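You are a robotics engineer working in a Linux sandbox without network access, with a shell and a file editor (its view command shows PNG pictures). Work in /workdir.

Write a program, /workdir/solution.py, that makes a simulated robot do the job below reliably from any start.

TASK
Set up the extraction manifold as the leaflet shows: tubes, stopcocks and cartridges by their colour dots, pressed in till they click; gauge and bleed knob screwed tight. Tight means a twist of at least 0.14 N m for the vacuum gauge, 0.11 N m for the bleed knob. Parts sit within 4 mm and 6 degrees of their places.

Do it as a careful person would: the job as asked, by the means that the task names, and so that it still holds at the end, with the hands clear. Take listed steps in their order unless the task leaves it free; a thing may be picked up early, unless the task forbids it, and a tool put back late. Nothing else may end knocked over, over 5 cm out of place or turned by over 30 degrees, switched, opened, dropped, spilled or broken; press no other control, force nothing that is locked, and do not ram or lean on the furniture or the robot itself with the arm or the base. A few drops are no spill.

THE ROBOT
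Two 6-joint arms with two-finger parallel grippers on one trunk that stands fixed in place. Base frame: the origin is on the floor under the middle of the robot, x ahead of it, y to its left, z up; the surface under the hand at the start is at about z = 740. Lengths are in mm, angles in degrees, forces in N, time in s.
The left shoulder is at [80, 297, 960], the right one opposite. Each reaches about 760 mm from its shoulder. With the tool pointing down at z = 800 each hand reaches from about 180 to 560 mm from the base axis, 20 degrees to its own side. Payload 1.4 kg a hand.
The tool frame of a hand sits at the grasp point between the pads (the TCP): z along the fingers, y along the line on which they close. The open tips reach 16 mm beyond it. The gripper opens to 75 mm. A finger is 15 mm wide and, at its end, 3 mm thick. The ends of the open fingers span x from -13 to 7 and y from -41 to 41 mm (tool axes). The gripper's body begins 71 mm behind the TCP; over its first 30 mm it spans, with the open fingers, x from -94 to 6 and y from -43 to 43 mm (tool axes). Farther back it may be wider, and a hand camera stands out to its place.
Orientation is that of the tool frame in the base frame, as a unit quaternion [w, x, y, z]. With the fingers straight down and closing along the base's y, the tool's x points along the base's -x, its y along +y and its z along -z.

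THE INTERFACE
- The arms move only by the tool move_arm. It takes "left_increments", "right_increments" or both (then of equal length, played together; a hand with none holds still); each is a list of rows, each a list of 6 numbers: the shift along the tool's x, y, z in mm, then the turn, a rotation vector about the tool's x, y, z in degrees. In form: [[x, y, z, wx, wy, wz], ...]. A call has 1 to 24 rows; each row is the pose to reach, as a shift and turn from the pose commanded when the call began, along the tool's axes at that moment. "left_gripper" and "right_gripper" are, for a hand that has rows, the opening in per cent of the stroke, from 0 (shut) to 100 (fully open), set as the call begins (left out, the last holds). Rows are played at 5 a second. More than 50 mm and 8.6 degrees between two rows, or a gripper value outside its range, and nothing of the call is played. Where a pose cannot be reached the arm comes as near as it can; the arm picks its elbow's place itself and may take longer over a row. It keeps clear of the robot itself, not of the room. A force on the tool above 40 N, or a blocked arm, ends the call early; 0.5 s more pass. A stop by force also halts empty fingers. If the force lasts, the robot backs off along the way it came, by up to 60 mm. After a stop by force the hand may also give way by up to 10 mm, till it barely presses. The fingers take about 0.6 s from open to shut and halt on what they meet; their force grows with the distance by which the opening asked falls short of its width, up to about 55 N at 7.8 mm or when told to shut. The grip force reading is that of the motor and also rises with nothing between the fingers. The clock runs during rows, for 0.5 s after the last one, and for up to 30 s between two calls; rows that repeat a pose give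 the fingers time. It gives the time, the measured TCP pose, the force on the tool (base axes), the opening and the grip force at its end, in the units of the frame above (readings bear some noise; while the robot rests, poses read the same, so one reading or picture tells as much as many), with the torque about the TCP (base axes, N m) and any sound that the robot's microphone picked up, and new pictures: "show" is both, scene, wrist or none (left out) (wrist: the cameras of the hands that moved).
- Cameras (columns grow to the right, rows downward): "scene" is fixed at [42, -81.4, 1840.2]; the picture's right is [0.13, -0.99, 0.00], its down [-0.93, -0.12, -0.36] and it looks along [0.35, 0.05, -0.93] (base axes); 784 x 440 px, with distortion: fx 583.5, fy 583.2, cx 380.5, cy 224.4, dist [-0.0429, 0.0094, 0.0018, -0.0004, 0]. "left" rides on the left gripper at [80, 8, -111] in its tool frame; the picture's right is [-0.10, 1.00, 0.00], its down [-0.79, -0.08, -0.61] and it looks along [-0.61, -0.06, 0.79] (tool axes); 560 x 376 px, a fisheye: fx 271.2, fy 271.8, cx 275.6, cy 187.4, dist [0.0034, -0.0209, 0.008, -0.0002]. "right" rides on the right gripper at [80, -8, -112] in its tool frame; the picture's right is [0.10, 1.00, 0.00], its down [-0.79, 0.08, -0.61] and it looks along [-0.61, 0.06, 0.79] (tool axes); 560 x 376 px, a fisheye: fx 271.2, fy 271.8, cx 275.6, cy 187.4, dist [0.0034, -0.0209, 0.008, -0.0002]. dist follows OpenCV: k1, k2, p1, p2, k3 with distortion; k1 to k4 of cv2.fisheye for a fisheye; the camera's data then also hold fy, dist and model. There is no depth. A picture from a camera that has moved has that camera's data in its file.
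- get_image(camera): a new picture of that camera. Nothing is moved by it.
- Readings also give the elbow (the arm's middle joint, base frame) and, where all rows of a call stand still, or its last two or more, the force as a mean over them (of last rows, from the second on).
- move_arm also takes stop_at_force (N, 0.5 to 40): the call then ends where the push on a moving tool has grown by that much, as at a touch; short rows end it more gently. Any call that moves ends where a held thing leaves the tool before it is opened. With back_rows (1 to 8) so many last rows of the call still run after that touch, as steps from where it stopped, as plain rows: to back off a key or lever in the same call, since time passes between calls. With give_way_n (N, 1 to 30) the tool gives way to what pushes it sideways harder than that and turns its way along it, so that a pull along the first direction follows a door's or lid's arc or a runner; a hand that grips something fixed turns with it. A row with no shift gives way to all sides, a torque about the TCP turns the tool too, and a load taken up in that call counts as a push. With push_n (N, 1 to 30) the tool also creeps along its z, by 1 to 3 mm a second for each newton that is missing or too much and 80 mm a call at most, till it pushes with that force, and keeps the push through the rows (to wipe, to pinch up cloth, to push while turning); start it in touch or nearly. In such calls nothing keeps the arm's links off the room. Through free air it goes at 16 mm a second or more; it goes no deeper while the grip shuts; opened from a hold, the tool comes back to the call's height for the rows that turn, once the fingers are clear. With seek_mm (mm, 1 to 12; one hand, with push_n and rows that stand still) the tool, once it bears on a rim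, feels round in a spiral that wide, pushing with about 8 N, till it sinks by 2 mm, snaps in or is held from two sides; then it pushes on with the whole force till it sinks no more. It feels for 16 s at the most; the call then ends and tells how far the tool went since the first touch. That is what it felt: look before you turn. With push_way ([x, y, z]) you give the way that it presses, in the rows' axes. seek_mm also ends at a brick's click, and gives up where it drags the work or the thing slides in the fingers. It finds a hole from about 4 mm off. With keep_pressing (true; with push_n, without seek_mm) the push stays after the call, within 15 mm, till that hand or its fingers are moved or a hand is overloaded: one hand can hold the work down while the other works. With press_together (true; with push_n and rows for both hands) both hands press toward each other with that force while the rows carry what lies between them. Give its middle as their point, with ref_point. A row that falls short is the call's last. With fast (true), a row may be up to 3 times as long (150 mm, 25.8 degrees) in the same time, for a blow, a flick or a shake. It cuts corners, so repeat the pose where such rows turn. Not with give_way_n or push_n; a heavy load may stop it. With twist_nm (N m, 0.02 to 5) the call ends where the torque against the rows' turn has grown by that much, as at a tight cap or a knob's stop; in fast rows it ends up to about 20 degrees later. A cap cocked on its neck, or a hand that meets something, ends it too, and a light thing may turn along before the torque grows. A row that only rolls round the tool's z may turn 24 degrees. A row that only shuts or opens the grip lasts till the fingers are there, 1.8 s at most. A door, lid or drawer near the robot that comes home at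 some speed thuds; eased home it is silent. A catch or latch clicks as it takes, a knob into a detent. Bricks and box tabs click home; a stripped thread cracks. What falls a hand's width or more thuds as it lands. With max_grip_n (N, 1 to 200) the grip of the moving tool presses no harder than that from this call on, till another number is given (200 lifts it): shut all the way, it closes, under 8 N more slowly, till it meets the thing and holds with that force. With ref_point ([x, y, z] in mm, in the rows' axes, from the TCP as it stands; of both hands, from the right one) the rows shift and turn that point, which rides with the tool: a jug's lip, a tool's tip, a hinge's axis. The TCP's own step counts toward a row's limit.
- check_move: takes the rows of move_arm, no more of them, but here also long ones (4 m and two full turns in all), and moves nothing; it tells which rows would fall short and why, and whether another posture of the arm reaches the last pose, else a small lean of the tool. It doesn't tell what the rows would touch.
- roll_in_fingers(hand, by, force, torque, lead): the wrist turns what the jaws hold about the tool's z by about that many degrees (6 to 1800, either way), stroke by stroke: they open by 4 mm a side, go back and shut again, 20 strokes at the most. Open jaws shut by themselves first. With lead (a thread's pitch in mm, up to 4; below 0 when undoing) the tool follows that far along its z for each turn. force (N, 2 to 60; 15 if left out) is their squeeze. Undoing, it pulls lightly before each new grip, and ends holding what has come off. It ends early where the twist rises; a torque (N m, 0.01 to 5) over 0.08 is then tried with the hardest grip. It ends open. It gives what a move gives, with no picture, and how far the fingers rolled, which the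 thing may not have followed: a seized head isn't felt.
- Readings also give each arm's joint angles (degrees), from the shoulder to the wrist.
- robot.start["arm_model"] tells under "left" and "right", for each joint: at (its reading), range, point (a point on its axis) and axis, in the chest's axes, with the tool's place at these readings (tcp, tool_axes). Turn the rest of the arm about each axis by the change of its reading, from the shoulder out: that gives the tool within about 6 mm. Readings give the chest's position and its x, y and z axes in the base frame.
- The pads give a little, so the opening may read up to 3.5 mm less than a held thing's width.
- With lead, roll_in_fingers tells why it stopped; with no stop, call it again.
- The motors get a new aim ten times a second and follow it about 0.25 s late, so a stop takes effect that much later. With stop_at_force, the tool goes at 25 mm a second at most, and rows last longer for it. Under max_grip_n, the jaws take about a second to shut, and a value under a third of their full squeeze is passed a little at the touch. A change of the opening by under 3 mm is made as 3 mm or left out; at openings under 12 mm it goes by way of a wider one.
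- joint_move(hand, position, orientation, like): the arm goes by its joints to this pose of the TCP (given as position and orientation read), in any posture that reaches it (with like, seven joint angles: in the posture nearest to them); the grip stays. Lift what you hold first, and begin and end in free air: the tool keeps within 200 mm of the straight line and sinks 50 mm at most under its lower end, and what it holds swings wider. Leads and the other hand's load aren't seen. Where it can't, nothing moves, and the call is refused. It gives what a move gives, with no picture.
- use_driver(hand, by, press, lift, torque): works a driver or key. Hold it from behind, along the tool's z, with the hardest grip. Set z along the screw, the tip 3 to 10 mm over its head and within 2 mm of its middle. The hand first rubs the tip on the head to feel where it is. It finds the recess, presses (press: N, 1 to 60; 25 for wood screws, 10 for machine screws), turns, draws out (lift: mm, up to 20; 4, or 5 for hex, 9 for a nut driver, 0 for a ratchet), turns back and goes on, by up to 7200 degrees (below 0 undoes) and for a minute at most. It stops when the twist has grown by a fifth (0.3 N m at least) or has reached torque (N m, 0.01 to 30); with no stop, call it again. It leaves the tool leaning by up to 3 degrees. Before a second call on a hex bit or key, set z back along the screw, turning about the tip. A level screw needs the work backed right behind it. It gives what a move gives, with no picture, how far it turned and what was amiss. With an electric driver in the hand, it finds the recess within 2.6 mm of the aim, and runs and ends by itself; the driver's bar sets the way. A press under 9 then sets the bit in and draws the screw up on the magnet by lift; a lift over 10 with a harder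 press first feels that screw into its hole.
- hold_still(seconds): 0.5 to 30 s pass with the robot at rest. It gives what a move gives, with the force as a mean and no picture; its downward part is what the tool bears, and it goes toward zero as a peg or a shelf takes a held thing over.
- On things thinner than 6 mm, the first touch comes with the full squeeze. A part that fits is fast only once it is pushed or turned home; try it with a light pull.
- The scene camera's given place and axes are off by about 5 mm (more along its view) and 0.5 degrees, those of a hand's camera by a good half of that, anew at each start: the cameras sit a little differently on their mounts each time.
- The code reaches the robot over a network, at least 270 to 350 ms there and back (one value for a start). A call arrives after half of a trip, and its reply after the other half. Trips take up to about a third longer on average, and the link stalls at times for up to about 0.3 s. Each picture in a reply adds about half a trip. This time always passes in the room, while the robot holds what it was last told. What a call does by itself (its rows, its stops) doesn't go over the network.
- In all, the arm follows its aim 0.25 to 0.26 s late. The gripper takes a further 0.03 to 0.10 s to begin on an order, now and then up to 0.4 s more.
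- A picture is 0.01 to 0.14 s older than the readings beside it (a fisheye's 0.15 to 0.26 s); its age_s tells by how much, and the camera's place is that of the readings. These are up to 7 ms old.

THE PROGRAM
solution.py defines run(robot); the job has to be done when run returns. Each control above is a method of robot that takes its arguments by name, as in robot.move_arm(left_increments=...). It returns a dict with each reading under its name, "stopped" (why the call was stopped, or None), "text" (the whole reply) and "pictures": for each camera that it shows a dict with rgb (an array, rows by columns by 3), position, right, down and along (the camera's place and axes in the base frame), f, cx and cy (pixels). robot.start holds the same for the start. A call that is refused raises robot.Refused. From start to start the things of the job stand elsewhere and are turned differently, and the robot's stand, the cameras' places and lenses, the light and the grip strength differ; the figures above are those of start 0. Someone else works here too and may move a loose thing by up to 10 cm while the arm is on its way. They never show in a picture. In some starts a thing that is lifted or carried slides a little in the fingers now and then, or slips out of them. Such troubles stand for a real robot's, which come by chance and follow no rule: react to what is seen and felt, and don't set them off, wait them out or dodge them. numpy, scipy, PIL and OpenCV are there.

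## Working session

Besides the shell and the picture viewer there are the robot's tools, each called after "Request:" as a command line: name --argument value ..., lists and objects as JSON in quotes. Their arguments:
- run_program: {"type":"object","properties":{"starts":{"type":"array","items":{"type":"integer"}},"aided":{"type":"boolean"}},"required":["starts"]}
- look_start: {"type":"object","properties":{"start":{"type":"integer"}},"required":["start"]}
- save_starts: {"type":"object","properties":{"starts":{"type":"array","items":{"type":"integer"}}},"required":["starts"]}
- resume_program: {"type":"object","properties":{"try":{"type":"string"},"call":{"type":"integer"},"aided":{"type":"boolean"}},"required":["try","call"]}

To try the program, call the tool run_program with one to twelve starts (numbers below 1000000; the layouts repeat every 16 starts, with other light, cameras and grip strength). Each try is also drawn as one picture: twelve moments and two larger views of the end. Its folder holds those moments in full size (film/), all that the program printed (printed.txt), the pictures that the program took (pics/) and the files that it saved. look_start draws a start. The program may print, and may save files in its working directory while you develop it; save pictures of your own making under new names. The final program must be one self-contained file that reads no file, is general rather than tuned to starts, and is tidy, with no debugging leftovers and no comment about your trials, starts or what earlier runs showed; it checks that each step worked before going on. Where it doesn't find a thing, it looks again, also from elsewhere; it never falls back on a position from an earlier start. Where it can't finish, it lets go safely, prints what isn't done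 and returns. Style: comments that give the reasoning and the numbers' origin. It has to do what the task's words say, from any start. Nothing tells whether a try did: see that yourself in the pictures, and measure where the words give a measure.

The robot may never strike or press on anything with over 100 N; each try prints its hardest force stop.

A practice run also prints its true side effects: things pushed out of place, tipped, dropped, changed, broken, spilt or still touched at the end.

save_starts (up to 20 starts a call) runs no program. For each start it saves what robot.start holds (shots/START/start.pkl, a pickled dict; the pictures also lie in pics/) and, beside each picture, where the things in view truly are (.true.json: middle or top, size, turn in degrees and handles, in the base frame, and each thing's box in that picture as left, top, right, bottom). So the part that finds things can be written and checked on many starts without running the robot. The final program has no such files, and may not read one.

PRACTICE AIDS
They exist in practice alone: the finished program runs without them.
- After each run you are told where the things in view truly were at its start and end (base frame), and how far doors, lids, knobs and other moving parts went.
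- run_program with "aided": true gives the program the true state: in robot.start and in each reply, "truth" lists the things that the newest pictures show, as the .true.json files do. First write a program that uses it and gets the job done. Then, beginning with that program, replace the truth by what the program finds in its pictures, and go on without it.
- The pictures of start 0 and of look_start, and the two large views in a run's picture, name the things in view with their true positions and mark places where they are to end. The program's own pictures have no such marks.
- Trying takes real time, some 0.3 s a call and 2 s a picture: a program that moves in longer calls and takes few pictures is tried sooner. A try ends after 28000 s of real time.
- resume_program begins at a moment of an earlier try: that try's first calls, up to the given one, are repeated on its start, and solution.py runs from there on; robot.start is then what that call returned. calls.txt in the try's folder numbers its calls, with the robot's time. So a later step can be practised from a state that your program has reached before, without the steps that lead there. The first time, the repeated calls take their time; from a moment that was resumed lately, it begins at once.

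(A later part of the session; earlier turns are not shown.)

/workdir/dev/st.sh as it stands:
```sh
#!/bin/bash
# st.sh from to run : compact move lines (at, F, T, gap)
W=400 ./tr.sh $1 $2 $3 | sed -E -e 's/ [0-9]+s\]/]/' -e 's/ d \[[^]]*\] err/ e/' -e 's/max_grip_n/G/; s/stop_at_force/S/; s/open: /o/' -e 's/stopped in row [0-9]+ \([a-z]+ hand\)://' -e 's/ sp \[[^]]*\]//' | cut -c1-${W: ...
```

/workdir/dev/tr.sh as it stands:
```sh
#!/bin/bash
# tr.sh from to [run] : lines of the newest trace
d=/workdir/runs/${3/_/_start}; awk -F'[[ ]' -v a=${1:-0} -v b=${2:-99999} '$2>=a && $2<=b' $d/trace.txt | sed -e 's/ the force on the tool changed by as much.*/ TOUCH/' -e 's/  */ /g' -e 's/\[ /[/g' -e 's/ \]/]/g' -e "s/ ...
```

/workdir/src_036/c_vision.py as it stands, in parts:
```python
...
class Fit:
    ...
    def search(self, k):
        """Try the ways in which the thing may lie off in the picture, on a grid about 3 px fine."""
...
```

```bash
cd /workdir/dev; cat mo.py lk.py ck.py mk.sh x9.py; wc -l harness.py 2>/dev/null; ls | tr '\n' ' '; ls ../runs/036_start126 | head -20; ls ../runs/036_start126/pics | head -5; df -h /workdir | tail -1
```

```text
import sys,glob,cv2,numpy as np
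# mo.py run cols scale n1 n2 ... : montage of overlay pictures (r prefix = raw)
d='/workdir/runs/'+sys.argv[1].replace('_','_start'); cols=int(sys.argv[2]); crop=sys.argv[3]; ims=[]
for a in sys.argv[4:]:
    if a[0]=='r':
        im=cv2.imread(sorted(glob.glob(f'{d}/pics/{int(a[1:]):03d}_*.png'))[0]); im=cv2.resize(im[::-1,::-1] if im.shape[1]==560 else im,(1120,752),interpolation=cv2.INTER_CUBIC)
    else: im=cv2.imread(f'{d}/f{int(a):04d}.jpg')
    if im is None: continue
    im=cv2.resize(im[260:752,280:840],None,fx=.7,fy=.7,interpolation=cv2.INTER_AREA) if crop=='c' else cv2.resize(im,None,fx=float(crop),fy=float(crop),interpolation=cv2.INTER_AREA)
    cv2.putText(im,a,(4,18),0,.6,(0,255,255),2); ims.append(im)
while len(ims)%cols: ims.append(0*ims[0])
cv2.imwrite('/workdir/v/a.png',np.vstack([np.hstack(ims[i:i+cols]) for i in range(0,len(ims),cols)]))
# recorded looks of a run: picture + tool pose
from ck import *
def looks(run):
    d='/workdir/runs/'+run.replace('_','_start'); L={}
    with open(d+'/looks.pkl','rb') as f:
        while True:
            try: r=pickle.load(f); L[r['n']]=r
            except EOFError: break
    with open(d+'/log.pkl','rb') as f:
        while True:
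            try: n,name,kw,o=pickle.load(f)
            except EOFError: break
            if n in L: L[n]['data']=o['pictures'][L[n]['hand']]
    return L
def data_of(r):
    p=dict(r['data']); p['rgb']=cv2.imdecode(np.frombuffer(p['rgb'],np.uint8),1); return p
class FV(View):
    def __init__(s,j,r):
        s.arm=j.arms[r['hand']]; s.arm.mount=r['mount']; s.data=data_of(r); s.gap=r['gap']; s.T=r['tool']; s.joints=posture(r['hand'],s.T); s.load=None; s.n=r['n']
    def tool(s): return s.T
def crop(v,point,half=30,sc=5,edges=None,T=None):
    p=v.picture(); C=inverse(v.camera()); c=p.project(apply(C,point)); k=half*271/np.linalg.norm(apply(C,point)); z=half*sc/k
    M=np.array([[-z,0,half*sc+z*c[0]],[0,-z,half*sc+z*c[1]]]); im=cv2.warpAffine(p.rgb[:,:,::-1].copy(),M,(2*half*sc,)*2,flags=cv2.INTER_CUBIC)
    if edges is not None:
        e=edges[facing(edges,apply(inverse(T),v.camera()[:3,3]))]
        for u in p.project(apply(C@T,e[:,POINT])): cv2.circle(im,tuple(np.rint((M@np.r_[u,1])*4).astype(int)),5,(255,0,255),-1,cv2.LINE_AA,2)
    cv2.putText(im,str(v.n),(3,14),0,.5,(0,255,255),1); return im
def sheet(ims,cols):
    ims=ims+[0*ims[0]]*(-len(ims)%cols); cv2.imwrite('/workdir/v/a.png',np.vstack([np.hstack(ims[i:i+cols]) for i in range(0,len(ims),cols)]))
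# load a checkpoint's world offline
from dry import *
import glob,pickle
class Un(pickle.Unpickler):
    def persistent_load(s,n): return None if n=='LOG' else globals()[n]
def ckpt(run,call):
    fs=sorted(glob.glob(f"/workdir/runs/{run.replace('_','_start')}/s0*.pkl")+glob.glob(f"/workdir/runs/{run.replace('_','_start')}/s1*.pkl")); f=[f for f in fs if int(f[-8:-4])>=call][0]
    job=Un(open(f,'rb')).load()
    for t in job.world.things: t.paint(t.colour)
    return job
def dry_of(run,call):
    o=ckpt(run,call); j=Dry.__new__(Dry); j.world=o.world; j.belief=Belief(j.world); j.arms={h:FA(h,j.belief) for h in HANDS}; j.reasons={}; return j
#!/bin/bash
cd /workdir; cat src/*.py dev/harness.py dev/$1 > solution.py; python -m py_compile solution.py && rm -rf __pycache__
MAXT=20; MAXS=9000
129 harness.py
NOTES.md ba0.py ba1.pkl ba1.py ba2.py bag.py bodyrows.pkl cams4.pkl ck.py dr.sh dry.py ds.pkl e1.py e2.py e3.py ed.py err.pkl ex1.py ex2.py ex3.py ex4.py full0.pkl full1.pkl full10.pkl full11.pkl full12.pkl full13.pkl full14.pkl full15.pkl full2.pkl full3.pkl full4.pkl full5.pkl full6.pkl full7.pkl full8.pkl full9.pkl harness.py hv.py inf12.pkl inf3.pkl inf33.pkl inf34.pkl inf36.pkl inf38.pkl inf39.pkl inf41.pkl inf42.pkl inf43.pkl inf46.pkl inf5.pkl kin.py lay.py lay0.pkl lay1.pkl lay10.pkl lay11.pkl lay12.pkl lay13.pkl lay14.pkl lay15.pkl lay2.pkl lay3.pkl lay4.pkl lay5.pkl lay6.pkl lay7.pkl lay8.pkl lay9.pkl lg.py lib.py lk.py logrobot.py m1.py m2.py mc.py mc_cartridge.txt mc_gauge.txt mc_knob.txt mc_lid.txt mc_rack.txt md.py mk.sh mo.py o1.txt o2.txt obs0.pkl obs1.pkl ov.sh p1.py p10.py p11.py p2.py p3.py p4.py pl.py rec12.pkl rec3.pkl rec33.pkl rec34.pkl rec36.pkl rec38.pkl rec39.pkl rec41.pkl rec42.pkl rec43.pkl rec46.pkl rec5.pkl rp.py src_old1 st.sh sub.py sv.py t1.py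 t10.py t100.py t101.py t102.py t103.py t104.py t105.py t106.py t107.py t108.py t109.py t11.py t110.py t111.py t12.py t13.py t14.py t15.py t16.py t17.py t18.py t19.py t2.py t20.py t21.py t22.py t23.py t24.py t25.py t26.py t27.py t3.py t30.py t31.py t32.py t33.py t34.py t35.py t4.py t40.py t41.py t42.py t43.py t44.py t45.py t46.py t47.py t5.py t50.py t51.py t52.py t53.py t54.py t55.py t56.py t57.py t58.py t59.py t6.py t60.py t61.py t62.py t63.py t64.py t65.py t66.py t67.py t68.py t69.py t7.py t70.py t71.py t72.py t73.py t74.py t75.py t76.py t77.py t78.py t8.py t80.py t81.py t82.py t9.py t90.py t91.py t92.py t93.py th.py tl.py top.py tr.sh x1.py x10.py x11.py x12.py x13.py x14.py x15.py x2.py x3.py x4.py x5.py x6.py x7.py x8.py x9.py calls.txt
f0047.jpg
f0049.jpg
f0054.jpg
f0058.jpg
f0060.jpg
f0062.jpg
f0068.jpg
f0070.jpg
f0084.jpg
f0087.jpg
f0115.jpg
f0122.jpg
f0124.jpg
f0132.jpg
f0134.jpg
f0148.jpg
f0152.jpg
f0194.jpg
f0198.jpg
000_left.json
000_left.png
000_right.json
000_right.png
000_scene.json
/dev/vda        252G   15G   67G  18% /
```

```bash
cd /workdir; sed -n 1,235p src/c_vision.py
```

```text
# ---------------------------------------------------------------- pictures

# The middle and half width of each hue, and its least saturation; the bench is a dull blue.
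HUES = {'red': (0, 12, 0.3), 'orange': (22, 11, 0.45), 'yellow': (47, 13, 0.33), 'green': (137, 24, 0.25),
        'teal': (182, 17, 0.2), 'blue': (228, 11, 0.45), 'purple': (269, 20, 0.25), 'brass': (48, 16, 0.25)}


class Picture:
    """A hand's picture with its fisheye lens; `place` is the camera's pose as the robot gives it."""

    def __init__(self, data):
        self.rgb = np.asarray(data['rgb'])
        self.size = np.array(self.rgb.shape[1::-1])
        self.focal = np.array([data['f'], data['fy']])
        self.centre = np.array([data['cx'], data['cy']])
        self.dist = list(data['dist'])
        axes = np.column_stack([data['right'], data['down'], data['along']])
        self.place = pose(data['position'], Rotation.from_matrix(axes).as_matrix())
        image = self.rgb.astype(np.float32)
        self.sharp = cv2.GaussianBlur(image, (0, 0), 0.7)
        soft = cv2.GaussianBlur(image, (0, 0), 1.5)
        self.slopes = np.dstack(np.gradient(soft, axis=(1, 0))).reshape(-1, 6)
        self.hsv = cv2.cvtColor(self.sharp / 255, cv2.COLOR_RGB2HSV).reshape(-1, 3)
        self.hidden = np.zeros(self.rgb.shape[:2], np.uint8)

    def bend(self, flat):
        """The lens law of cv2.fisheye, on angles from the axis."""
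        k, r2 = self.dist, (flat ** 2).sum(-1, keepdims=True)
        return flat * (1 + r2 * (k[0] + r2 * (k[1] + r2 * (k[2] + r2 * k[3]))))

    def project(self, points):
        """Pixels of points given in the camera's frame."""
        side, depth = points[..., :2], points[..., 2:]
        off = np.linalg.norm(side, axis=-1, keepdims=True) + 1e-9
        return self.bend(side / off * np.minimum(np.arctan2(off, depth), 1.4)) * self.focal + self.centre

    def rays(self, pixels):
        bent = (np.asarray(pixels, float) - self.centre) / self.focal
        flat = bent.copy()
        for _ in range(8):
            flat += bent - self.bend(flat)
        off = np.linalg.norm(flat, axis=-1, keepdims=True) + 1e-9
        return np.concatenate([flat / off * np.sin(off), np.cos(off)], -1)

    def cells(self, pixels):
        whole = np.clip(np.rint(pixels).astype(np.int32), 0, self.size - 1)
        return whole[..., 1] * self.size[0] + whole[..., 0]

    def shows(self, points, between=False):
        """Which of these points lie in the picture, in the lens's field and not behind the hand."""
        pixels = self.project(points)
        return (((pixels > 4) & (pixels < self.size - 5)).all(-1) & (unit(points)[..., 2] > 0.5)
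                & (self.hidden.ravel()[self.cells(pixels)] <= between))

    def hide(self, points, front=False):
        """Rule out what a convex body covers; only a front part hides what is between the pads."""
        pixels = np.rint(self.project(points[unit(points)[:, 2] > 0.2])).astype(np.int32)
        if len(pixels) > 2:
            hull = cv2.convexHull(pixels)
            cv2.fillConvexPoly(self.hidden, hull, 1 + front)
            cv2.polylines(self.hidden, [hull], True, 1 + front, 1 if front else 7)

    def is_colour(self, pixels, colour):
        """Whether these pixels have the colour; 'pale' is anything well brighter than most of them."""
        hue, depth, value = self.hsv[self.cells(pixels)].T
        if colour == 'pale':
            return value > 1.3 * np.percentile(value, 35)
        if colour == 'dull':
            return (depth < 0.45) | (value < 0.2)
        middle, width, least = HUES[colour]
        return (np.abs((hue - middle + 180) % 360 - 180) < width) & (depth > least) & (value > (0.08 if colour == 'brass' else 0.2))

    def normals(self, view, edges):
        """Pixels of the edges, and the direction across each that points to its inner side."""
        pixels = self.project(apply(view, edges[:, POINT]))
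        along = unit(self.project(apply(view, edges[:, POINT] + edges[:, ALONG] / 2)) - pixels)
        inward = self.project(apply(view, edges[:, POINT] + edges[:, INWARD] / 2)) - pixels
        across = along[:, ::-1] * [-1, 1]
        return pixels, across * np.where((across * inward).sum(1) < 0, -1, 1)[:, None]

    def agreement(self, pixels, across, edges):
        """-1 to 1: whether the picture changes at these pixels as each edge says it should."""
        weights = (across[:, :, None] * edges[:, None, TINT]).reshape(-1, 6).astype(np.float32)
        return saturated(np.einsum('...k,...k', self.slopes[self.cells(pixels)], weights), edges, 4)

    def find_edges(self, pixels, across, edges, reach):
        """The step nearest to each pixel, across its edge, and whether there is one at all."""
        steps = np.arange(-reach - 1, reach + 1.1, 0.5)
        profile = 0
        for side in (-1, 0, 1):
            at = (pixels + side * across[:, ::-1] * [-1, 1])[:, None] + across[:, None] * steps[:, None]
            profile = profile + cv2.remap(self.sharp, at.astype(np.float32), None, cv2.INTER_CUBIC,
                                          borderMode=cv2.BORDER_REPLICATE) / 3
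        profile = (profile * edges[:, None, TINT]).sum(2)
        slope = profile[:, 2:] - profile[:, :-2]
        slope = np.where(edges[:, EITHER, None], np.abs(slope), slope)
        before, here, after = slope[:, :-2], slope[:, 1:-1], slope[:, 2:]
        peaks = np.where((here >= before) & (here > after) & (here > 3), here, 0)
        best = np.arange(len(pixels)), (peaks * np.exp(-0.5 * (steps[2:-2] / reach) ** 2)).argmax(1)
        bow = np.minimum(before[best] - 2 * here[best] + after[best], -1e-6)
        offset = steps[2:-2][best[1]] + np.clip((before[best] - after[best]) / bow, -1, 1) / 4
        return pixels + across * offset[:, None], peaks[best] > 0


def saturated(change, edges, knee):
    """A change of colour as a vote, so that one strong stray edge counts no more than a right one."""
    vote = change / (np.abs(change) + knee)
    return np.where(edges[:, EITHER], np.abs(vote) - 0.2, vote)


def facing(edges, eye):
    """Which edges can be seen from a point given in their own frame."""
    sight = unit(eye - edges[:, POINT])
    return (((sight * edges[:, SHOWN]).sum(-1) > edges[:, LEAST])
            & ((sight * edges[:, TURNED]).sum(-1) <= 0))


def screened(points, eye, screens, depth=0.8, first=3.0):
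    """Whether the line of sight to each point runs through a solid, by more than the depth."""
    steps = np.r_[first, np.arange(6, 40, 4), np.arange(40, 130, 7), np.arange(130, 420, 25)]
    steps = np.minimum(steps, np.linalg.norm(eye - points, axis=1)[:, None])
    probes = points[:, None] + unit(eye - points)[:, None] * steps[..., None]
    return screens.distance(probes.reshape(-1, 3), 3).reshape(len(points), -1).min(1) < -depth


class Fit:
    """Least-squares fit of the camera's pose and of things' poses to the edges in one picture.

    The unknowns are rows (shift and turn), each with a prior spread: one for the frame that
    carries the camera, and one for each thing. Things in the camera's own hand move with it.
    """

    def __init__(self, picture, carrier, mount, spread):
        self.picture, self.mount = picture, mount
        self.priors, self.spreads = [carrier], [np.array(spread, float)]
        self.rows = np.zeros((1, 6))
        self.items = []
        self.covariance = np.eye(6)

    def pose(self, k):
        return self.priors[k] @ from_row(self.change(k))

    def camera(self):
        return self.pose(0) @ self.mount

    def change(self, k):
        return self.rows[k] * self.spreads[k]

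    def view(self, k):
        return inverse(self.mount if self.items[k - 1]['held'] else self.camera()) @ self.pose(k)

    def linearise(self, k, points):
        """Pixels of a thing's points, and how they move with each unknown (in its spreads)."""
        view = self.view(k)
        seen = apply(view, points)
        pixels = self.picture.project(seen)
        lens = np.stack([self.picture.project(seen + 0.01 * e) - pixels for e in np.eye(3)], -1) * 100

        def moves(frame, local):
            shift = lens @ frame[:3, :3]
            return np.concatenate([shift, np.radians(np.cross(local[:, None], shift))], -1)

        slopes = np.zeros((len(points), 2, len(self.rows), 6))
        slopes[:, :, k] = moves(view, points) * self.spreads[k]
        if not self.items[k - 1]['held']:
            slopes[:, :, 0] = -moves(inverse(self.mount), apply(self.mount, seen)) * self.spreads[0]
        return pixels, slopes.reshape(len(points), 2, -1)

    def visible(self, k):
        item, view = self.items[k - 1], self.view(k)
        edges = item['edges']
        edges = edges[facing(edges, inverse(view)[:3, 3])]
        between = np.abs(apply(self.pose(k), edges[:, POINT])[:, 1]) < item['gap'] / 2 + 1.5
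        edges = edges[self.picture.shows(apply(view, edges[:, POINT]), between & item['held'])]
        if item['screens'] is not None and len(edges):
            # The screens were placed round the thing's expected pose, so the test is made there.
            at = self.priors[0] @ self.priors[k] if item['held'] else self.priors[k]
            edges = edges[~screened(apply(at, edges[:, POINT]), apply(at, inverse(view)[:3, 3]), item['screens'])]
        return edges

    def solve(self, tolerance):
        for _ in range(3):
            normal, right = np.eye(self.rows.size), -self.rows.ravel()
            for k, item in enumerate(self.items, 1):
                points, found, across = item['matches']
                if len(points):
                    pixels, slopes = self.linearise(k, points)
                    slopes = np.einsum('ni,nij->nj', across, slopes)
                    item['misses'] = ((found - pixels) * across).sum(1)
                    # Neighbouring samples of an edge share their errors, hence a whole pixel each.
                    weights = 1 / (1 + (item['misses'] / tolerance) ** 2) / max(1.0, tolerance) ** 2
                    # Glare makes a whole thing look about 0.4 px larger or smaller; that is solved for too.
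                    swell, total = weights @ slopes, weights.sum() + 1 / 0.4 ** 2
                    normal = normal + slopes.T @ (slopes * weights[:, None]) - np.outer(swell, swell) / total
                    right = right + slopes.T @ (weights * item['misses']) - swell * (weights @ item['misses']) / total
            self.covariance = np.linalg.inv(normal)
            self.rows = self.rows + (self.covariance @ right).reshape(-1, 6)

    def search(self, k):
        """Try the ways in which the thing may lie off in the picture, on a grid about 3 px fine."""
        edges = self.visible(k)
        edges = edges[::len(edges) // 110 + 1]
        pixels, slopes = self.linearise(k, edges[:, POINT])
        across = self.picture.normals(self.view(k), edges)[1]
        root = np.linalg.cholesky(self.covariance)
        _, sizes, ways = np.linalg.svd(slopes.reshape(2 * len(edges), -1) @ root, full_matrices=False)
        sizes = sizes[:5] / np.sqrt(len(edges))
        step = 2.5
        while np.prod(2 * (2.7 * sizes // step) + 1) > 25000:
            step *= 1.1
        grid = np.stack(np.meshgrid(*[np.arange(-(2.7 * s // step), 2.7 * s // step + 1) * step / (s + 1e-9)
                                      for s in sizes]), -1).reshape(-1, len(sizes))
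        grid = grid[(grid ** 2).sum(1) < 11]
        changes = grid @ ways[:len(sizes)] @ root.T
        tried = pixels + (changes @ slopes.reshape(2 * len(edges), -1).T).reshape(len(grid), -1, 2)
        scores = self.picture.agreement(tried, across, edges).mean(1) - 0.006 * (grid ** 2).sum(1)
        self.rows = self.rows + changes[scores.argmax()].reshape(-1, 6)

    def add(self, edges, prior, spread, held=False, screens=None, least=0.5, gap=0.0):
        """Match one more thing. Gives its number, or None if too few of its edges are found."""
        before = self.rows, self.covariance
        item = dict(edges=edges, held=held, gap=gap, screens=screens, share=0.0, count=0, shown=0)
        self.items.append(item)
        self.priors.append(prior)
        self.spreads.append(np.array(spread, float) + 1e-3)
        self.rows = np.vstack([self.rows, np.zeros(6)])
        self.covariance = np.eye(self.rows.size)
        self.covariance[:-6, :-6] = before[1]
        k = len(self.items)
        if len(self.visible(k)) >= 10:
            self.search(k)
            for reach in (5, 3.5, 2.5, 2):
                shown = self.visible(k)
                if len(shown) < 10:
                    item['share'] = 0.0
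```

```bash
cd /workdir; sed -n 235,256p src/c_vision.py; cat dev/harness.py | cut -c1-230
```

```text
                    item['share'] = 0.0
                    break
                pixels, across = self.picture.normals(self.view(k), shown)
                found, there = self.picture.find_edges(pixels, across, shown, reach)
                item['matches'], item['misses'] = (shown[there, POINT], found[there], across[there]), np.zeros(0)
                self.solve(reach / 4)
                item['count'] = int((np.abs(item['misses']) < 1).sum())
                item['share'], item['shown'] = item['count'] / len(shown), len(shown)
        self.last = item
        if item['share'] >= least and item['count'] >= 8:
            return k
        for kept in (self.items, self.priors, self.spreads):
            kept.pop()
        self.rows, self.covariance = before
        return None


def contrast(picture, camera, edges, axes, origins, count):
    """-1 to 1 for each origin: how well the picture bears out so many edges of a thing placed there."""
    view, shown = inverse(camera), edges[facing(edges, (camera[:3, 3] - np.median(origins, 0)) @ axes)]
    some = shown[np.linspace(0, len(shown) - 1, min(count, len(shown))).astype(int)]
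    steps = some[:, POINT] + np.array([2.5, -2.5])[:, None, None] * some[:, INWARD]


# ================================================================ development only
import pickle, time, sys, re, os, traceback, glob
np.set_printoptions(precision=1,suppress=True,linewidth=220)
class Log:
    def __init__(s,r,n=0):
        s.r=r; s.start=r.start; s.Refused=r.Refused; s.f=open('log.pkl','wb'); s.n=n; s.put('start',{},r.start); s.truth={}
    def put(s,name,kw,out):
        o=out
        if isinstance(out,dict):
            o=dict(out)
            if 'pictures' in o: o['pictures']={c:{k:(cv2.imencode('.png',v)[1].tobytes() if k=='rgb' else v) for k,v in p.items()} for c,p in o['pictures'].items()}
        pickle.dump((s.n,name,kw,o),s.f); s.f.flush(); s.n+=1
    def __getattr__(s,name):
        def call(**kw):
            if time.time()-T0>MAXS: raise Enough()
            try: out=getattr(s.r,name)(**kw)
            except s.r.Refused as e:
                s.put(name,kw,{'refused':str(e)}); raise
            s.put(name,kw,out); s.last=out
            for t in out.get('truth') or []: s.truth[t['name']]=t
            return out
        return call
LOG=None; T0=time.time(); OUT=None
def say(*a):
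    print(f'[{LOG.n-1} {time.time()-T0:.0f}s]',*a,file=OUT,flush=True)
def drawfit(fit,sc=2,im=None):
    p=fit.picture; im=cv2.resize(p.rgb,None,fx=sc,fy=sc,interpolation=cv2.INTER_CUBIC) if im is None else im
    for k,it in enumerate(fit.items,1):
        for u in p.project(apply(fit.view(k),fit.visible(k)[:,POINT])): cv2.circle(im,tuple(np.round(((u+.5)*sc-.5)*4).astype(int)),4,(0,255,0) if it['held'] else (255,0,255),-1,cv2.LINE_AA,2)
    return im
HELD=[None]
_ml=Scout.match_load
def match_load(self,view,picture):
    HELD[0]=_ml(self,view,picture); return HELD[0]
Scout.match_load=match_load
_match=Scout.match
def match(self,view,*a,**k):
    before=view.tool(); arm=view.arm; HELD[0]=None; g=arm.grasp
    fit,seen=_match(self,view,*a,**k); h=HELD[0]
    say('look',arm.hand[0],'d',to_row(inverse(before)@view.tool()),'sp',self.belief.spread(arm.hand,view.joints)[:3],' '.join(f"{t.name.replace(' ','_')}:{fit.items[n-1]['count']}/{fit.items[n-1]['share']*100:.0f}" for t,n in seen
    if view.n==LOG.n-1:
        im=drawfit(fit); im=drawfit(h,im=im) if h else im
        cv2.imwrite(f'f{view.n:04d}.jpg',im[::-1,::-1,::-1],[1,85])
        with open('looks.pkl','ab') as f: pickle.dump(dict(n=view.n,hand=arm.hand,before=before,tool=view.tool(),mount=arm.mount,gap=view.gap,grasp=g,hold=arm.hold,load=view.load and view.load.name,spread=self.belief.spread(arm.ha
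    return fit,seen
Scout.match=match
_ti=Trouble.__init__
def ti(s,m):
    say('TROUBLE',m); Exception.__init__(s,m); TROUBLES[0]+=1
    if TROUBLES[0]>MAXT: raise Enough()
Trouble.__init__=ti
def traced(cls,name,fmt):
    f=getattr(cls,name)
    def g(self,*a,**k):
        say('>>',name,fmt(self,*a,**k)); return f(self,*a,**k)
    setattr(cls,name,g)
sitename=lambda s: f"{s.thing.name}@{s.seat.name if s.seat else 'bench'}{s.local[:3,3]}"
traced(Handler,'seize',lambda s,arm,site,n: f"{sitename(site)} {arm.hand} lean{site.table.lean[n]:.0f} tilt{site.table.tilt[n]:.0f} h{site.table.height[n]:.0f}")
traced(Handler,'put',lambda s,arm,site: sitename(site))
traced(Handler,'release',lambda s,arm,site,spin: f"off {s.offset(arm,site)} tilt {angle_between((arm.place()@arm.hold)[:3,2],site.at[:3,2]):.1f}")
traced(Handler,'drag',lambda s,site: sitename(site))
traced(Scout,'relocate',lambda s,t,*a: t.name)
traced(Scout,'inspect',lambda s,t,p,r: f'{t.name} {p[:2]} missed {t.missed}')
traced(Job,'screw',lambda s,t: t.name)
_off=Handler.offset
def offset(s,arm,site):
    r=_off(s,arm,site); say('offset',r); return r
Handler.offset=offset
_vi=View.__init__
def vi(self,*a): _vi(self,*a); self.n=LOG.n-1
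View.__init__=vi
_accept=Scout.accept
def accept(self,thing,s):
    _accept(self,thing,s); say('found',thing.name,'in',s.view.n,s.count,round(s.share,2),thing.pose[:3,3],thing.pose[:3,2],round(heading(thing.pose[:,0]),1))
Scout.accept=accept
_scan=Scout.scan
def scan(self,view,thing,*a):
    r=_scan(self,view,thing,*a)
    if r and (a or thing.kind in RESTS): say('scan',thing.name,view.n,' '.join(f'{s.merit:.0f}/{s.share*100:.0f}@{s.middle[0]:.0f},{s.middle[1]:.0f}^{s.pose[2,2]:.1f}' for s in r[:3]))
    return r
Scout.scan=scan
_play=Arm.play
def play(self,rows,opening=None,**o):
    r0=self.read; a0=self.aim; ok=_play(self,rows,opening,**o); want=a0@from_row(np.array(rows[-1],float))
    extra=[l[:150] for l in self.text.split('\n') if not re.match(r'(left|right)_|time|chest|stops so|(left|right) joints allow|truth',l)]
    say(self.hand[0],len(rows),'d',self.read[:3,3]-r0[:3,3],'err',self.read[:3,3]-want[:3,3],round(apart(self.read,want)[1],1),'at',self.place()[:3,3],'F',self.force,'T',np.round(self.torque*100).astype(int),'gap',self.gap,{**o,**
    return ok
Arm.play=play
class Pk(pickle.Pickler):
    def persistent_id(s,o):
        if isinstance(o,Log): return 'LOG'
        if isinstance(o,type) and globals().get(o.__name__) is o and o.__module__==Scout.__module__: return o.__name__
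class Un(pickle.Unpickler):
    def persistent_load(s,n): return LOG if n=='LOG' else globals()[n]
def checkpoint(job,tag=''):
    with open(f's{LOG.n-1:04d}.pkl','wb') as f: Pk(f).dump(job)
    say('CHECKPOINT',tag)
def stepped(name):
    f=getattr(Job,name)
    def g(self,thing,*a,**k):
        checkpoint(self,f'{name} {thing.name}'); return f(self,thing,*a,**k)
    setattr(Job,name,g)
for name in ('fit_valve','fit_into_tank','fit_tube','fit_on_lid','screw'): stepped(name)
def begin(robot,resume=None):
    global LOG,OUT
    OUT=open('trace.txt','w')
    if resume and robot.start['time']>0:
        LOG=Log(robot,resume[1]); job=Un(open(glob.glob(f'/workdir/runs/{resume[0]}*/s{resume[1]:04d}.pkl')[0],'rb')).load()
        for t in job.world.things: t.paint(t.colour)
        return LOG,job
    LOG=Log(robot); return LOG,None
class Enough(Exception): pass
def run(robot):
    robot,job=begin(robot,RESUME)
    try:
        try:
            if job is None:
                job=Job(robot); job.survey()
            body(job)
        except Trouble as trouble:
            print(f'Stopped: {trouble}.')
        job.finish()
    except Enough: print("cut off by the harness")
    except Exception: print(traceback.format_exc()[-500:])
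    print(f'calls {LOG.n} real {time.time()-T0:.0f}s cpu {time.process_time():.0f}s troubles {TROUBLES[0]}')
def body(job): job.assemble()
RESUME=None; MAXT=99; MAXS=1e9; TROUBLES=[0]
```

```bash
cd /workdir/dev; W=170 ./st.sh 586 640 036_136 | grep -v offset
```

```text
[586] l 3 e [0.3 0.5 0.3] 0.2 at [500.8 242.9 833.] F [0. -0.2 1.8] T [0 10 1] gap 37.5 
[587] l 5 e [0.2 0.5 -0.6] 0.3 at [500.7 242.7 814.] F [0.2 -0.2 -0.2] T [2 1 -2] gap 37.5 {S: 6}
[588] l 1 e [0.8 -0. -0.] 0.4 at [501.4 242.6 814.6] F [-0.1 0.8 0.] T [-3 0 1] gap 19.2 {G: 200, o0.0}
[589] l 6 e [-0.7 -0.4 -1.3] 0.2 at [500.6 242.3 854.3] F [0.1 0.9 -0.9] T [1 0 -3] gap 19.2 
[589] >> put purple cartridge@lid[54. 0. 62.]
[590] l 6 e [-0.6 -0. 1.1] 0.2 at [556.6 298.8 870.4] F [-1.1 -0.2 0.8] T [0 -1 5] gap 19.2 
[591] l 23 e [-1.7 -0.4 -1.] 0.4 at [536.7 -205.4 1009.4] F [1.8 -2.9 -0.2] T [0 4 -2] gap 19.2 
[592] l 3 e [-0.1 -0.2 -1.5] 0.4 at [524. -218.4 1013.5] F [2.6 -1.1 0.1] T [-2 4 -1] gap 19.2 
[593] l 3 e [-0.6 0.2 -2.3] 0.4 at [526.3 -221. 1003.1] F [2.3 -2.5 -0.3] T [1 2 3] gap 19.2 
[594] look l d [0. 0. 0. -0. 0. 0.] HELD [-0.2 0. -0.2 -0.8 -0.8 0.] 43 0.9
[595] l 2 e [0.5 -0.6 5.9] 0.7 at [527.5 -222.1 1001.5] F [2.2 -1.2 1.4] T [4 -1 -2] gap 19.2 
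[596] look l d [0. 0. 0. -0. 0. 0.] HELD [-0.2 0.1 -0.2 -0.9 -0.7 -0.] 46 0.96
[597] l 6 e [0.5 0.5 -3.7] 0.4 at [526.4 -221.4 985.5] F [0.2 -1.1 0.1] T [2 5 2] gap 19.2 {S: 8}
[598] l 1 e [-0.2 -0.5 -0.1] 0.2 at [527.2 -221.2 986.5] F [2.2 -2. 0.8] T [3 -1 0] gap 19.2 {S: 8}
[599] l 5 e [0.3 0. 4.] 0.6 at [527.3 -221.1 983.5] F [1.1 -1.7 1.] T [1 4 4] gap 19.2 
[600] l 2 e [6.3 -7.2 26.9] 5.2 at [526.7 -220.8 980.6] F [1.2 -0.4 3.3] T [-6 -8 2] gap 19.2 
[601] l 2 e [12.1 -17.5 49.9] 10.8 at [526.6 -219.3 976.7] F [-0.9 -1.3 8.2] T [-11 4 -1] gap 19.2 
[602] l 2 e [21.9 -23.2 68.] 15.0 at [524.7 -219.3 974.5] F [0.3 -1. 13.9] T [8 0 1] gap 19.2 
[603] l 2 e [25.7 -28.9 77.6] 17.3 at [523.8 -219.1 972.9] F [-0.8 -0.2 14.2] T [-7 -7 0] gap 19.2 
[604] l 2 e [34. -38.2 91.4] 20.9 at [522.4 -217.5 967.8] F [-1.6 -0.2 17.7] T [-3 -8 4] gap 19.2 
[605] l 2 e [38.2 -42.5 97.6] 22.6 at [521.1 -217.7 966.7] F [-1.6 0.7 20.7] T [4 -7 -2] gap 19.2 
[606] l 2 e [39.3 -43.5 98.4] 23.0 at [520.3 -217.9 966.5] F [-1.3 1.3 20.] T [1 -8 1] gap 19.2 
[607] l 2 e [38.8 -44.5 98.6] 23.2 at [519.8 -217.3 966.3] F [0. -0.7 20.9] T [-1 -7 0] gap 19.2 
[608] l 2 e [39.2 -45.1 98.9] 23.3 at [519.8 -217.5 965.9] F [-0.4 -0.1 21.1] T [2 -8 6] gap 19.2 
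[609] l 2 e [25. -27.6 72.2] 16.0 at [521.8 -219.1 972.7] F [-1.1 0.1 13.] T [-6 -10 0] gap 19.2 
[610] l 2 e [11.7 -11.3 40.5] 8.7 at [520.8 -220. 978.2] F [-1.4 -0.1 6.4] T [-7 -4 0] gap 19.2 
[611] l 2 e [3.9 0.4 11.8] 2.7 at [519.4 -221.3 981.] F [-0.5 2. 1.4] T [0 -5 -4] gap 18.9 
[612] l 4 e [0.2 0.4 4.9] 0.7 at [519.5 -221.2 1002.4] F [-1.7 2.3 -0.5] T [-4 0 0] gap 18.9 
[613] l 5 e [-0.6 -0.1 -0.2] 0.4 at [526.3 -221.5 995.4] F [-1.9 1.9 -0.6] T [-3 1 0] gap 18.9 
[614] look l d [0. 0. 0. -0. 0. 0.] HELD [0.4 0. 0.2 -0.8 -3.1 0.] 43 0.9
[615] l 4 e [0.2 -0.2 -4.2] 0.7 at [524.8 -219.5 984.7] F [1.2 -1.9 0.8] T [-1 4 0] gap 18.9 {S: 8}
[616] l 1 e [-0.2 0.1 0.2] 0.2 at [524.5 -219.3 986.6] F [2.6 -1.3 0.2] T [4 -3 1] gap 18.9 {S: 8}
[617] l 5 e [0.9 0. 4.1] 1.0 at [525.4 -219.8 983.4] F [1.6 -2.4 2.1] T [4 4 -2] gap 18.9 
[618] l 2 e [6. -5.1 22.3] 4.7 at [524.6 -219.6 980.6] F [-0.8 1.5 1.9] T [-9 -7 2] gap 18.9 
[619] l 2 e [15.8 -18.6 52.7] 11.8 at [523.8 -218.1 975.5] F [0.8 0.3 11.5] T [1 3 -1] gap 18.9 
[620] l 2 e [17.7 -24.6 62.1] 14.1 at [524. -217.3 974.8] F [-1.3 -0.7 13.] T [-8 2 1] gap 18.9 
[621] l 2 e [25.4 -29.6 74.9] 17.0 at [522.3 -216.6 972.6] F [-1.9 -0.5 14.] T [-8 -5 -1] gap 18.9 
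[622] l 2 e [36.2 -38.7 89.7] 21.1 at [519.2 -216.1 967.1] F [-1.6 1.2 19.] T [-1 -7 6] gap 18.6 
[623] l 2 e [39.7 -44.2 95.9] 23.0 at [518.9 -215.1 965.9] F [-0.7 1.2 21.4] T [0 -13 -1] gap 18.6 
[624] l 2 e [38.9 -46.5 96.5] 23.1 at [518.7 -214.7 965.2] F [-1. -0.7 22.1] T [-2 -8 3] gap 18.6 
[625] l 2 e [39.8 -46. 97.] 23.2 at [517.5 -214.9 964.8] F [-0.5 0.3 21.7] T [-1 -12 2] gap 18.6 
[626] l 2 e [38.8 -46.5 95.6] 23.0 at [516.6 -214.1 962.6] F [-1.9 1.7 20.7] T [-7 -10 5] gap 18.6 
[627] l 2 e [24.3 -29.6 71.3] 15.9 at [518.5 -216.7 971.8] F [-2. 0.6 15.3] T [5 -11 1] gap 18.6 
[628] l 2 e [13.1 -12.7 40.2] 8.9 at [519.1 -218.1 977.6] F [-0.4 0.3 8.9] T [6 1 6] gap 18.6 
[629] l 2 e [2.8 -0.8 5.9] 1.5 at [520.4 -219.5 982.4] F [-0.4 0.1 0.3] T [0 -5 0] gap 18.6 
[630] l 3 e [1.2 0.7 4.7] 0.7 at [520.5 -220. 1002.] F [-1.3 2.4 0.] T [0 -2 4] gap 18.6 
[631] l 5 e [-0.3 -0.3 -0.4] 0.4 at [526.7 -221.2 995.1] F [-0.9 1.4 -0.8] T [5 -4 -1] gap 18.6 
[632] look l d [0. 0. 0. -0. 0. 0.] HELD [-0.1 0.5 -0.8 1.5 0.4 -0.1] 31 0.65
[633] l 7 e [-0.3 0.9 -3.4] 1.0 at [527.2 -221.6 986.3] F [4.1 -3.5 1.2] T [2 0 3] gap 18.6 {S: 8}
[634] l 2 e [-0. -0.2 -1.4] 0.3 at [528.2 -222.4 985.7] F [1.3 -1.3 -0.7] T [-2 0 3] gap 18.6 {S: 8}
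[635] l 1 e [0.2 -0.1 0.2] 0.5 at [527.9 -222.9 986.8] F [0.9 -1.1 -0.2] T [3 0 2] gap 18.6 {S: 8}
[636] l 1 e [0.2 0.4 0.] 0.1 at [527.9 -222.3 986.1] F [2.1 -1.3 -0.6] T [0 4 -1] gap 18.6 {S: 8}
[637] l 5 e [-0.5 -0.2 1.] 0.2 at [527.2 -222.9 981.] F [1. -1.1 -0.1] T [0 2 -2] gap 18.6 
[638] l 2 e [4.5 -7. 22.4] 4.3 at [524.8 -220.4 972.] F [-1. 3.1 3.6] T [1 -1 -1] gap 18.6 
[639] l 2 e [13.6 -19.9 49.7] 10.7 at [524.7 -218.7 968.] F [-1.1 -0.5 9.8] T [0 1 -1] gap 18.6 
[640] l 2 e [21. -25.2 63.2] 14.1 at [523.6 -218.6 966.] F [-0.6 0. 10.2] T [-8 -9 0] gap 18.6 
```

```bash
cd /workdir/dev; cat > t112.py <<'E'
# force before/at snap, by kind and run
import glob,re,sys,collections
for f in sorted(sum([glob.glob(f'/workdir/runs/{r}*/trace.txt') for r in sys.argv[1:]],[])):
    L=open(f).read().split('\n'); out=collections.defaultdict(list); kind=None; top=0; ang=0
    for l in L:
        m=re.search(r'>> seize (?:\w+ )?(\w+)@',l)
        if m: kind=m.group(1); top=0
        m=re.search(r' err \[.*?\] ([\d.]+) at .* F \[\s*(\S+)\s+(\S+)\s+(\S+?)\s*\]',l)
        if m and kind:
            if 'snap' in l: out[kind].append(f'{top:.0f}'+(f'/{float(m.group(1)):.0f}°' if kind=='cartridge' else '')); kind=None
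            top=max(top,float(m.group(4)))
    print(f.split('/')[3][:3]+f.split('/')[3][9:],' | '.join(k[:4]+' '+' '.join(v) for k,v in out.items()))
E
python t112.py 026 027 034 036
```

```text
02648 plug 17 | stop 15 10 9 14 8 | cart 14/16° 20/18° 19/15° 14/9° 15/10°
02649 plug 10 | stop 18 12 7 12
02650 
02651 plug 12 | stop 6 12 10 4 14 | cart 10/16° 16/19° 17/18° 14/15° 16/14°
02652 plug 13 | stop 10 12 26 10 18 | cart 21/16° 16/13° 18/13° 16/12° 13/10°
02653 plug 16 | stop 8 15 8 10 10 | cart 17/16° 15/13° 18/16° 17/11° 14/12°
02654 plug 9 | stop 15 14 20 14 12 | cart 18/20° 18/17° 12/17° 15/14° 16/16°
02656 plug 15 | stop 18 18 10 20 14 | cart 18/22° 15/14° 13/19° 17/20° 19/20°
02658 plug 6 | stop 20 18 17 13 11 | cart 16/17° 14/12° 19/17° 15/19° 17/17°
02660 plug 9 | stop 14 17 19 12 20 | cart 16/20° 16/18° 16/13° 15/14° 15/13°
02661 plug 11 | stop 12 11 11 12 15 | cart 17/10° 16/10° 29/9° 16/9° 17/9°
02662 plug 4 | stop 10 26 12 4 12 | cart 18/22° 14/15° 18/19° 16/19° 17/10°
02764 plug 10 | stop 14 18 10 17 9 | cart 13/16° 17/16° 15/13° 12/11° 20/13°
02765 plug 17 | stop 20 8 17 18 15 | cart 9/12° 16/4° 13/9° 15/10° 17/5°
02766 plug 20 | stop 14 14 16 21 16 | cart 16/18° 17/18° 19/16° 20/14° 20/15°
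02767 plug 9 | stop 19 14 12 14 14 | cart 18/19° 17/18° 14/15° 18/16° 15/12°
02768 plug 15 | stop 14 18 18 14 19 | cart 17/15° 14/12° 14/10° 14/10° 18/10°
02770 plug 10 | stop 7 14 16 18 14 | cart 20/24° 15/15° 16/21° 15/16° 19/17°
02771 plug 11 | stop 19 8 17 16 9 | cart 14/14° 16/4° 19/13° 13/6° 17/12°
02772 plug 16 | stop 16 17 14 19 6 | cart 15/21° 17/16° 17/21° 12/17° 16/19°
02773 plug 6 | stop 8 10 19 6 4 | cart 17/17° 20/21° 17/16° 16/14° 20/14°
02775 plug 19 | stop 8 14 11 8 14 | cart 20/20° 20/18° 20/17° 17/14° 15/19°
02777 plug 12 | stop 5 10 17 17 | cart 13/7° 13/9° 19/6° 14/9°
02779 
034100 plug 19 | stop 10 18 16 13 15 | cart 17/16° 16/11° 18/11° 14/8° 16/11°
034101 plug 12 | stop 12 6 15 6 10 | cart 19/17° 19/12° 11/10° 14/13° 16/12°
034103 plug 4 | stop 17 15 8 10 2 | cart 13/14° 18/5° 16/6° 15/7° 16/12°
034104 plug 16 | stop 9 16 14 6 14 | cart 18/20° 18/19° 14/18° 18/20° 15/15°
034105 plug 18 | stop 16 7 11 11 18 | cart 12/14° 17/19° 18/20° 14/11° 18/15°
034106 plug 18 | stop 21 20 11 18 15 | cart 16/16° 20/19° 14/15° 19/19° 14/17°
034109 plug 5 | stop 20 15 13 9 14 | cart 18/8° 20/11° 17/11° 16/11° 13/3°
034110 plug 9 | stop 17 14 12 13 16 | cart 16/20° 17/15° 20/18° 16/14° 15/13°
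034111 plug 12 | stop 18 16 13 10 14 | cart 17/10° 16/1° 18/2° 17/2° 14/11°
03497 plug 15 | stop 15 15 14 16 10 | cart 18/12° 14/4° 16/11° 13/9° 21/9°
03498 plug 12 | stop 20 20 5 17 10 | cart 16/18° 14/14° 18/14° 18/14° 18/13°
03499 
036102 plug 17 | stop 8 20 20 13 21 | cart 18/20° 18/20° 17/20° 16/17° 15/14°
036107 plug 10 | stop 13 12 20 14 16 | cart 18/19° 18/17° 19/14° 14/13° 25/18°
036108 plug 12 | stop 20 14 19 17 20 | cart 16/20° 17/18° 19/18° 14/12° 18/13°
036115 plug 1 | stop 20 17 15 12 14 | cart 16/17° 14/17° 12/17° 14/15° 20/15°
036116 plug 18 | stop 14 15 15 13 11 | cart 18/14° 17/13° 16/13° 16/10° 15/10°
036120 plug 16 | stop 14 11 6 3 12 | cart 15/20° 15/16° 17/20° 14/16° 18/17°
036121 plug 10 | stop 10 14 17 17 9 | cart 15/17° 18/22° 17/17° 17/15° 17/15°
036122 plug 14 | stop 10 14 11 15 10 | cart 17/18° 14/16° 18/18° 12/15° 20/19°
036126 plug 14 | stop 16 17 11 18 20
036131 plug 8 | stop 12 18 11 12 18 | cart 18/21° 11/15° 15/16° 15/17° 18/18°
036136 plug 16 | stop 11 18 17 11 9
03696 plug 18 | stop 19 17 13 20 11 | cart 19/19° 12/14° 20/15° 14/11° 18/12°
```

```bash
cd /workdir/dev; W=170 ./st.sh 520 590 036_136 | grep -E "look|>>|TROUBLE"; W=170 ./st.sh 577 600 036_120 | grep -E "look|>>|TROUBLE";  W=170 ./st.sh 700 790 036_136 | grep -E "look|>>|TROUBLE"
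```

```text
[520] >> seize yellow stopcock@tray[-105. -48. 22.] left lean50 tilt0 h29
[526] look l d [0.2 0.1 -0.1 -0. -0.1 0.1] lid:101/76 tray:172/64 tank:16/89 leaflet:10/67
[530] >> put yellow stopcock@lid[-54. 0. 35.]
[535] look l d [-1. -0. -0.9 0. -0.1 -0.] lid:217/70 rack:37/67 leaflet:10/71 HELD [0.2 0.1 0.3 0.1 0. -0.4] 9 0.5
[537] look l d [0.1 0.2 0.2 -0. -0.1 0.] lid:201/65 rack:51/60 leaflet:11/69 HELD [0.1 0.1 0.3 0.1 -0.1 -0.7] 8 0.44
[548] >> release off [-0.8 -1.2 2.4] tilt 0.8
[551] >> seize red stopcock@tray[21. -48. 22.] right lean30 tilt0 h29
[558] look r d [0.1 0. 0.1 -0. 0. 0.] tray:163/87 rack:18/55 leaflet:18/95
[562] >> put red stopcock@lid[-90. 0. 35.]
[565] look r d [-0.3 0.1 -0.5 0.1 0.1 -0.] lid:178/76 tray:203/88 leaflet:31/79 HELD [-0. 0. 0. -0.2 -0.1 0.] 21 0.72
[567] look r d [0.1 0. 0.4 0. 0. 0.] lid:175/71 tray:203/88 leaflet:29/78 HELD [-0. 0. 0. -0.2 -0. 0.] 21 0.72
[576] >> release off [0.3 0.7 -0.3] tilt 0.3
[579] >> seize purple cartridge@tray[-105. 0. 4.] left lean70 tilt0 h70
[584] look l d [-0.3 -0.1 -0.7 0.1 -0. -0.] lid:103/72
[589] >> put purple cartridge@lid[54. 0. 62.]
[577] >> seize purple cartridge@tray[-105. 0. 4.] left lean70 tilt0 h70
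[582] look l d [0.1 -0.2 0. 0.1 -0.1 -0.] lid:105/83 tray:101/59
[587] >> put purple cartridge@lid[54. 0. 62.]
[590] look l d [-0. 0. 0. -0. 0. 0.] HELD [0. 0.1 0.2 -0.4 -1.2 0.] 44 0.92
[592] look l d [-0. 0. 0. -0. 0. 0.] HELD [-0.3 0. 0. -0.3 -0.7 -0.] 46 0.96
[706] look l d [0. 0. 0. -0. 0. 0.] HELD?
[711] TROUBLE the purple cartridge does not go in
[711] >> put purple cartridge@tray[-105. 0. 4.]
[717] look l d [0.2 -0.1 -0.1 0. 0. 0.] lid:49/72 HELD?
[719] look l d [0.2 -0.1 -0.2 0. -0. 0.] lid:59/75 HELD?
[722] >> release off [6.2 -0.8 2.1] tilt 1.8
[725] >> seize purple cartridge@tray[-105. 0. 4.] right lean65 tilt0 h58
[731] look r d [-0.4 0.6 0.3 -0. -0. -0.] tray:81/63 leaflet:10/71
[736] >> put purple cartridge@lid[54. 0. 62.]
[740] look r d [-0.8 -1. -0. 0. 0. -0.] lid:169/78 HELD?
[742] look r d [0. -0.1 0. 0. 0. -0.] lid:192/79 HELD?
[749] look r d [-0.3 0.1 0.1 0. 0. 0.] lid:198/80 HELD?
[756] look r d [0.1 0.3 -0.2 -0. 0. 0.] lid:193/77 HELD?
[763] look r d [0.1 -0.1 -0.1 0. 0. -0.] lid:191/80 leaflet:9/60 HELD?
[770] look r d [0. 0.1 0.1 0. 0. -0.] lid:194/79 HELD?
[777] look r d [-0. 0.2 -0.1 -0. 0. 0.] lid:201/82 leaflet:9/64 HELD?
[784] look r d [0.1 -0. -0.1 0. 0. 0.] lid:196/80 leaflet:9/60 HELD?
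```

```bash
cd /workdir/dev; python mo.py 036_136 2 0.55 596 706 731 742
```

```text
(no output)
```

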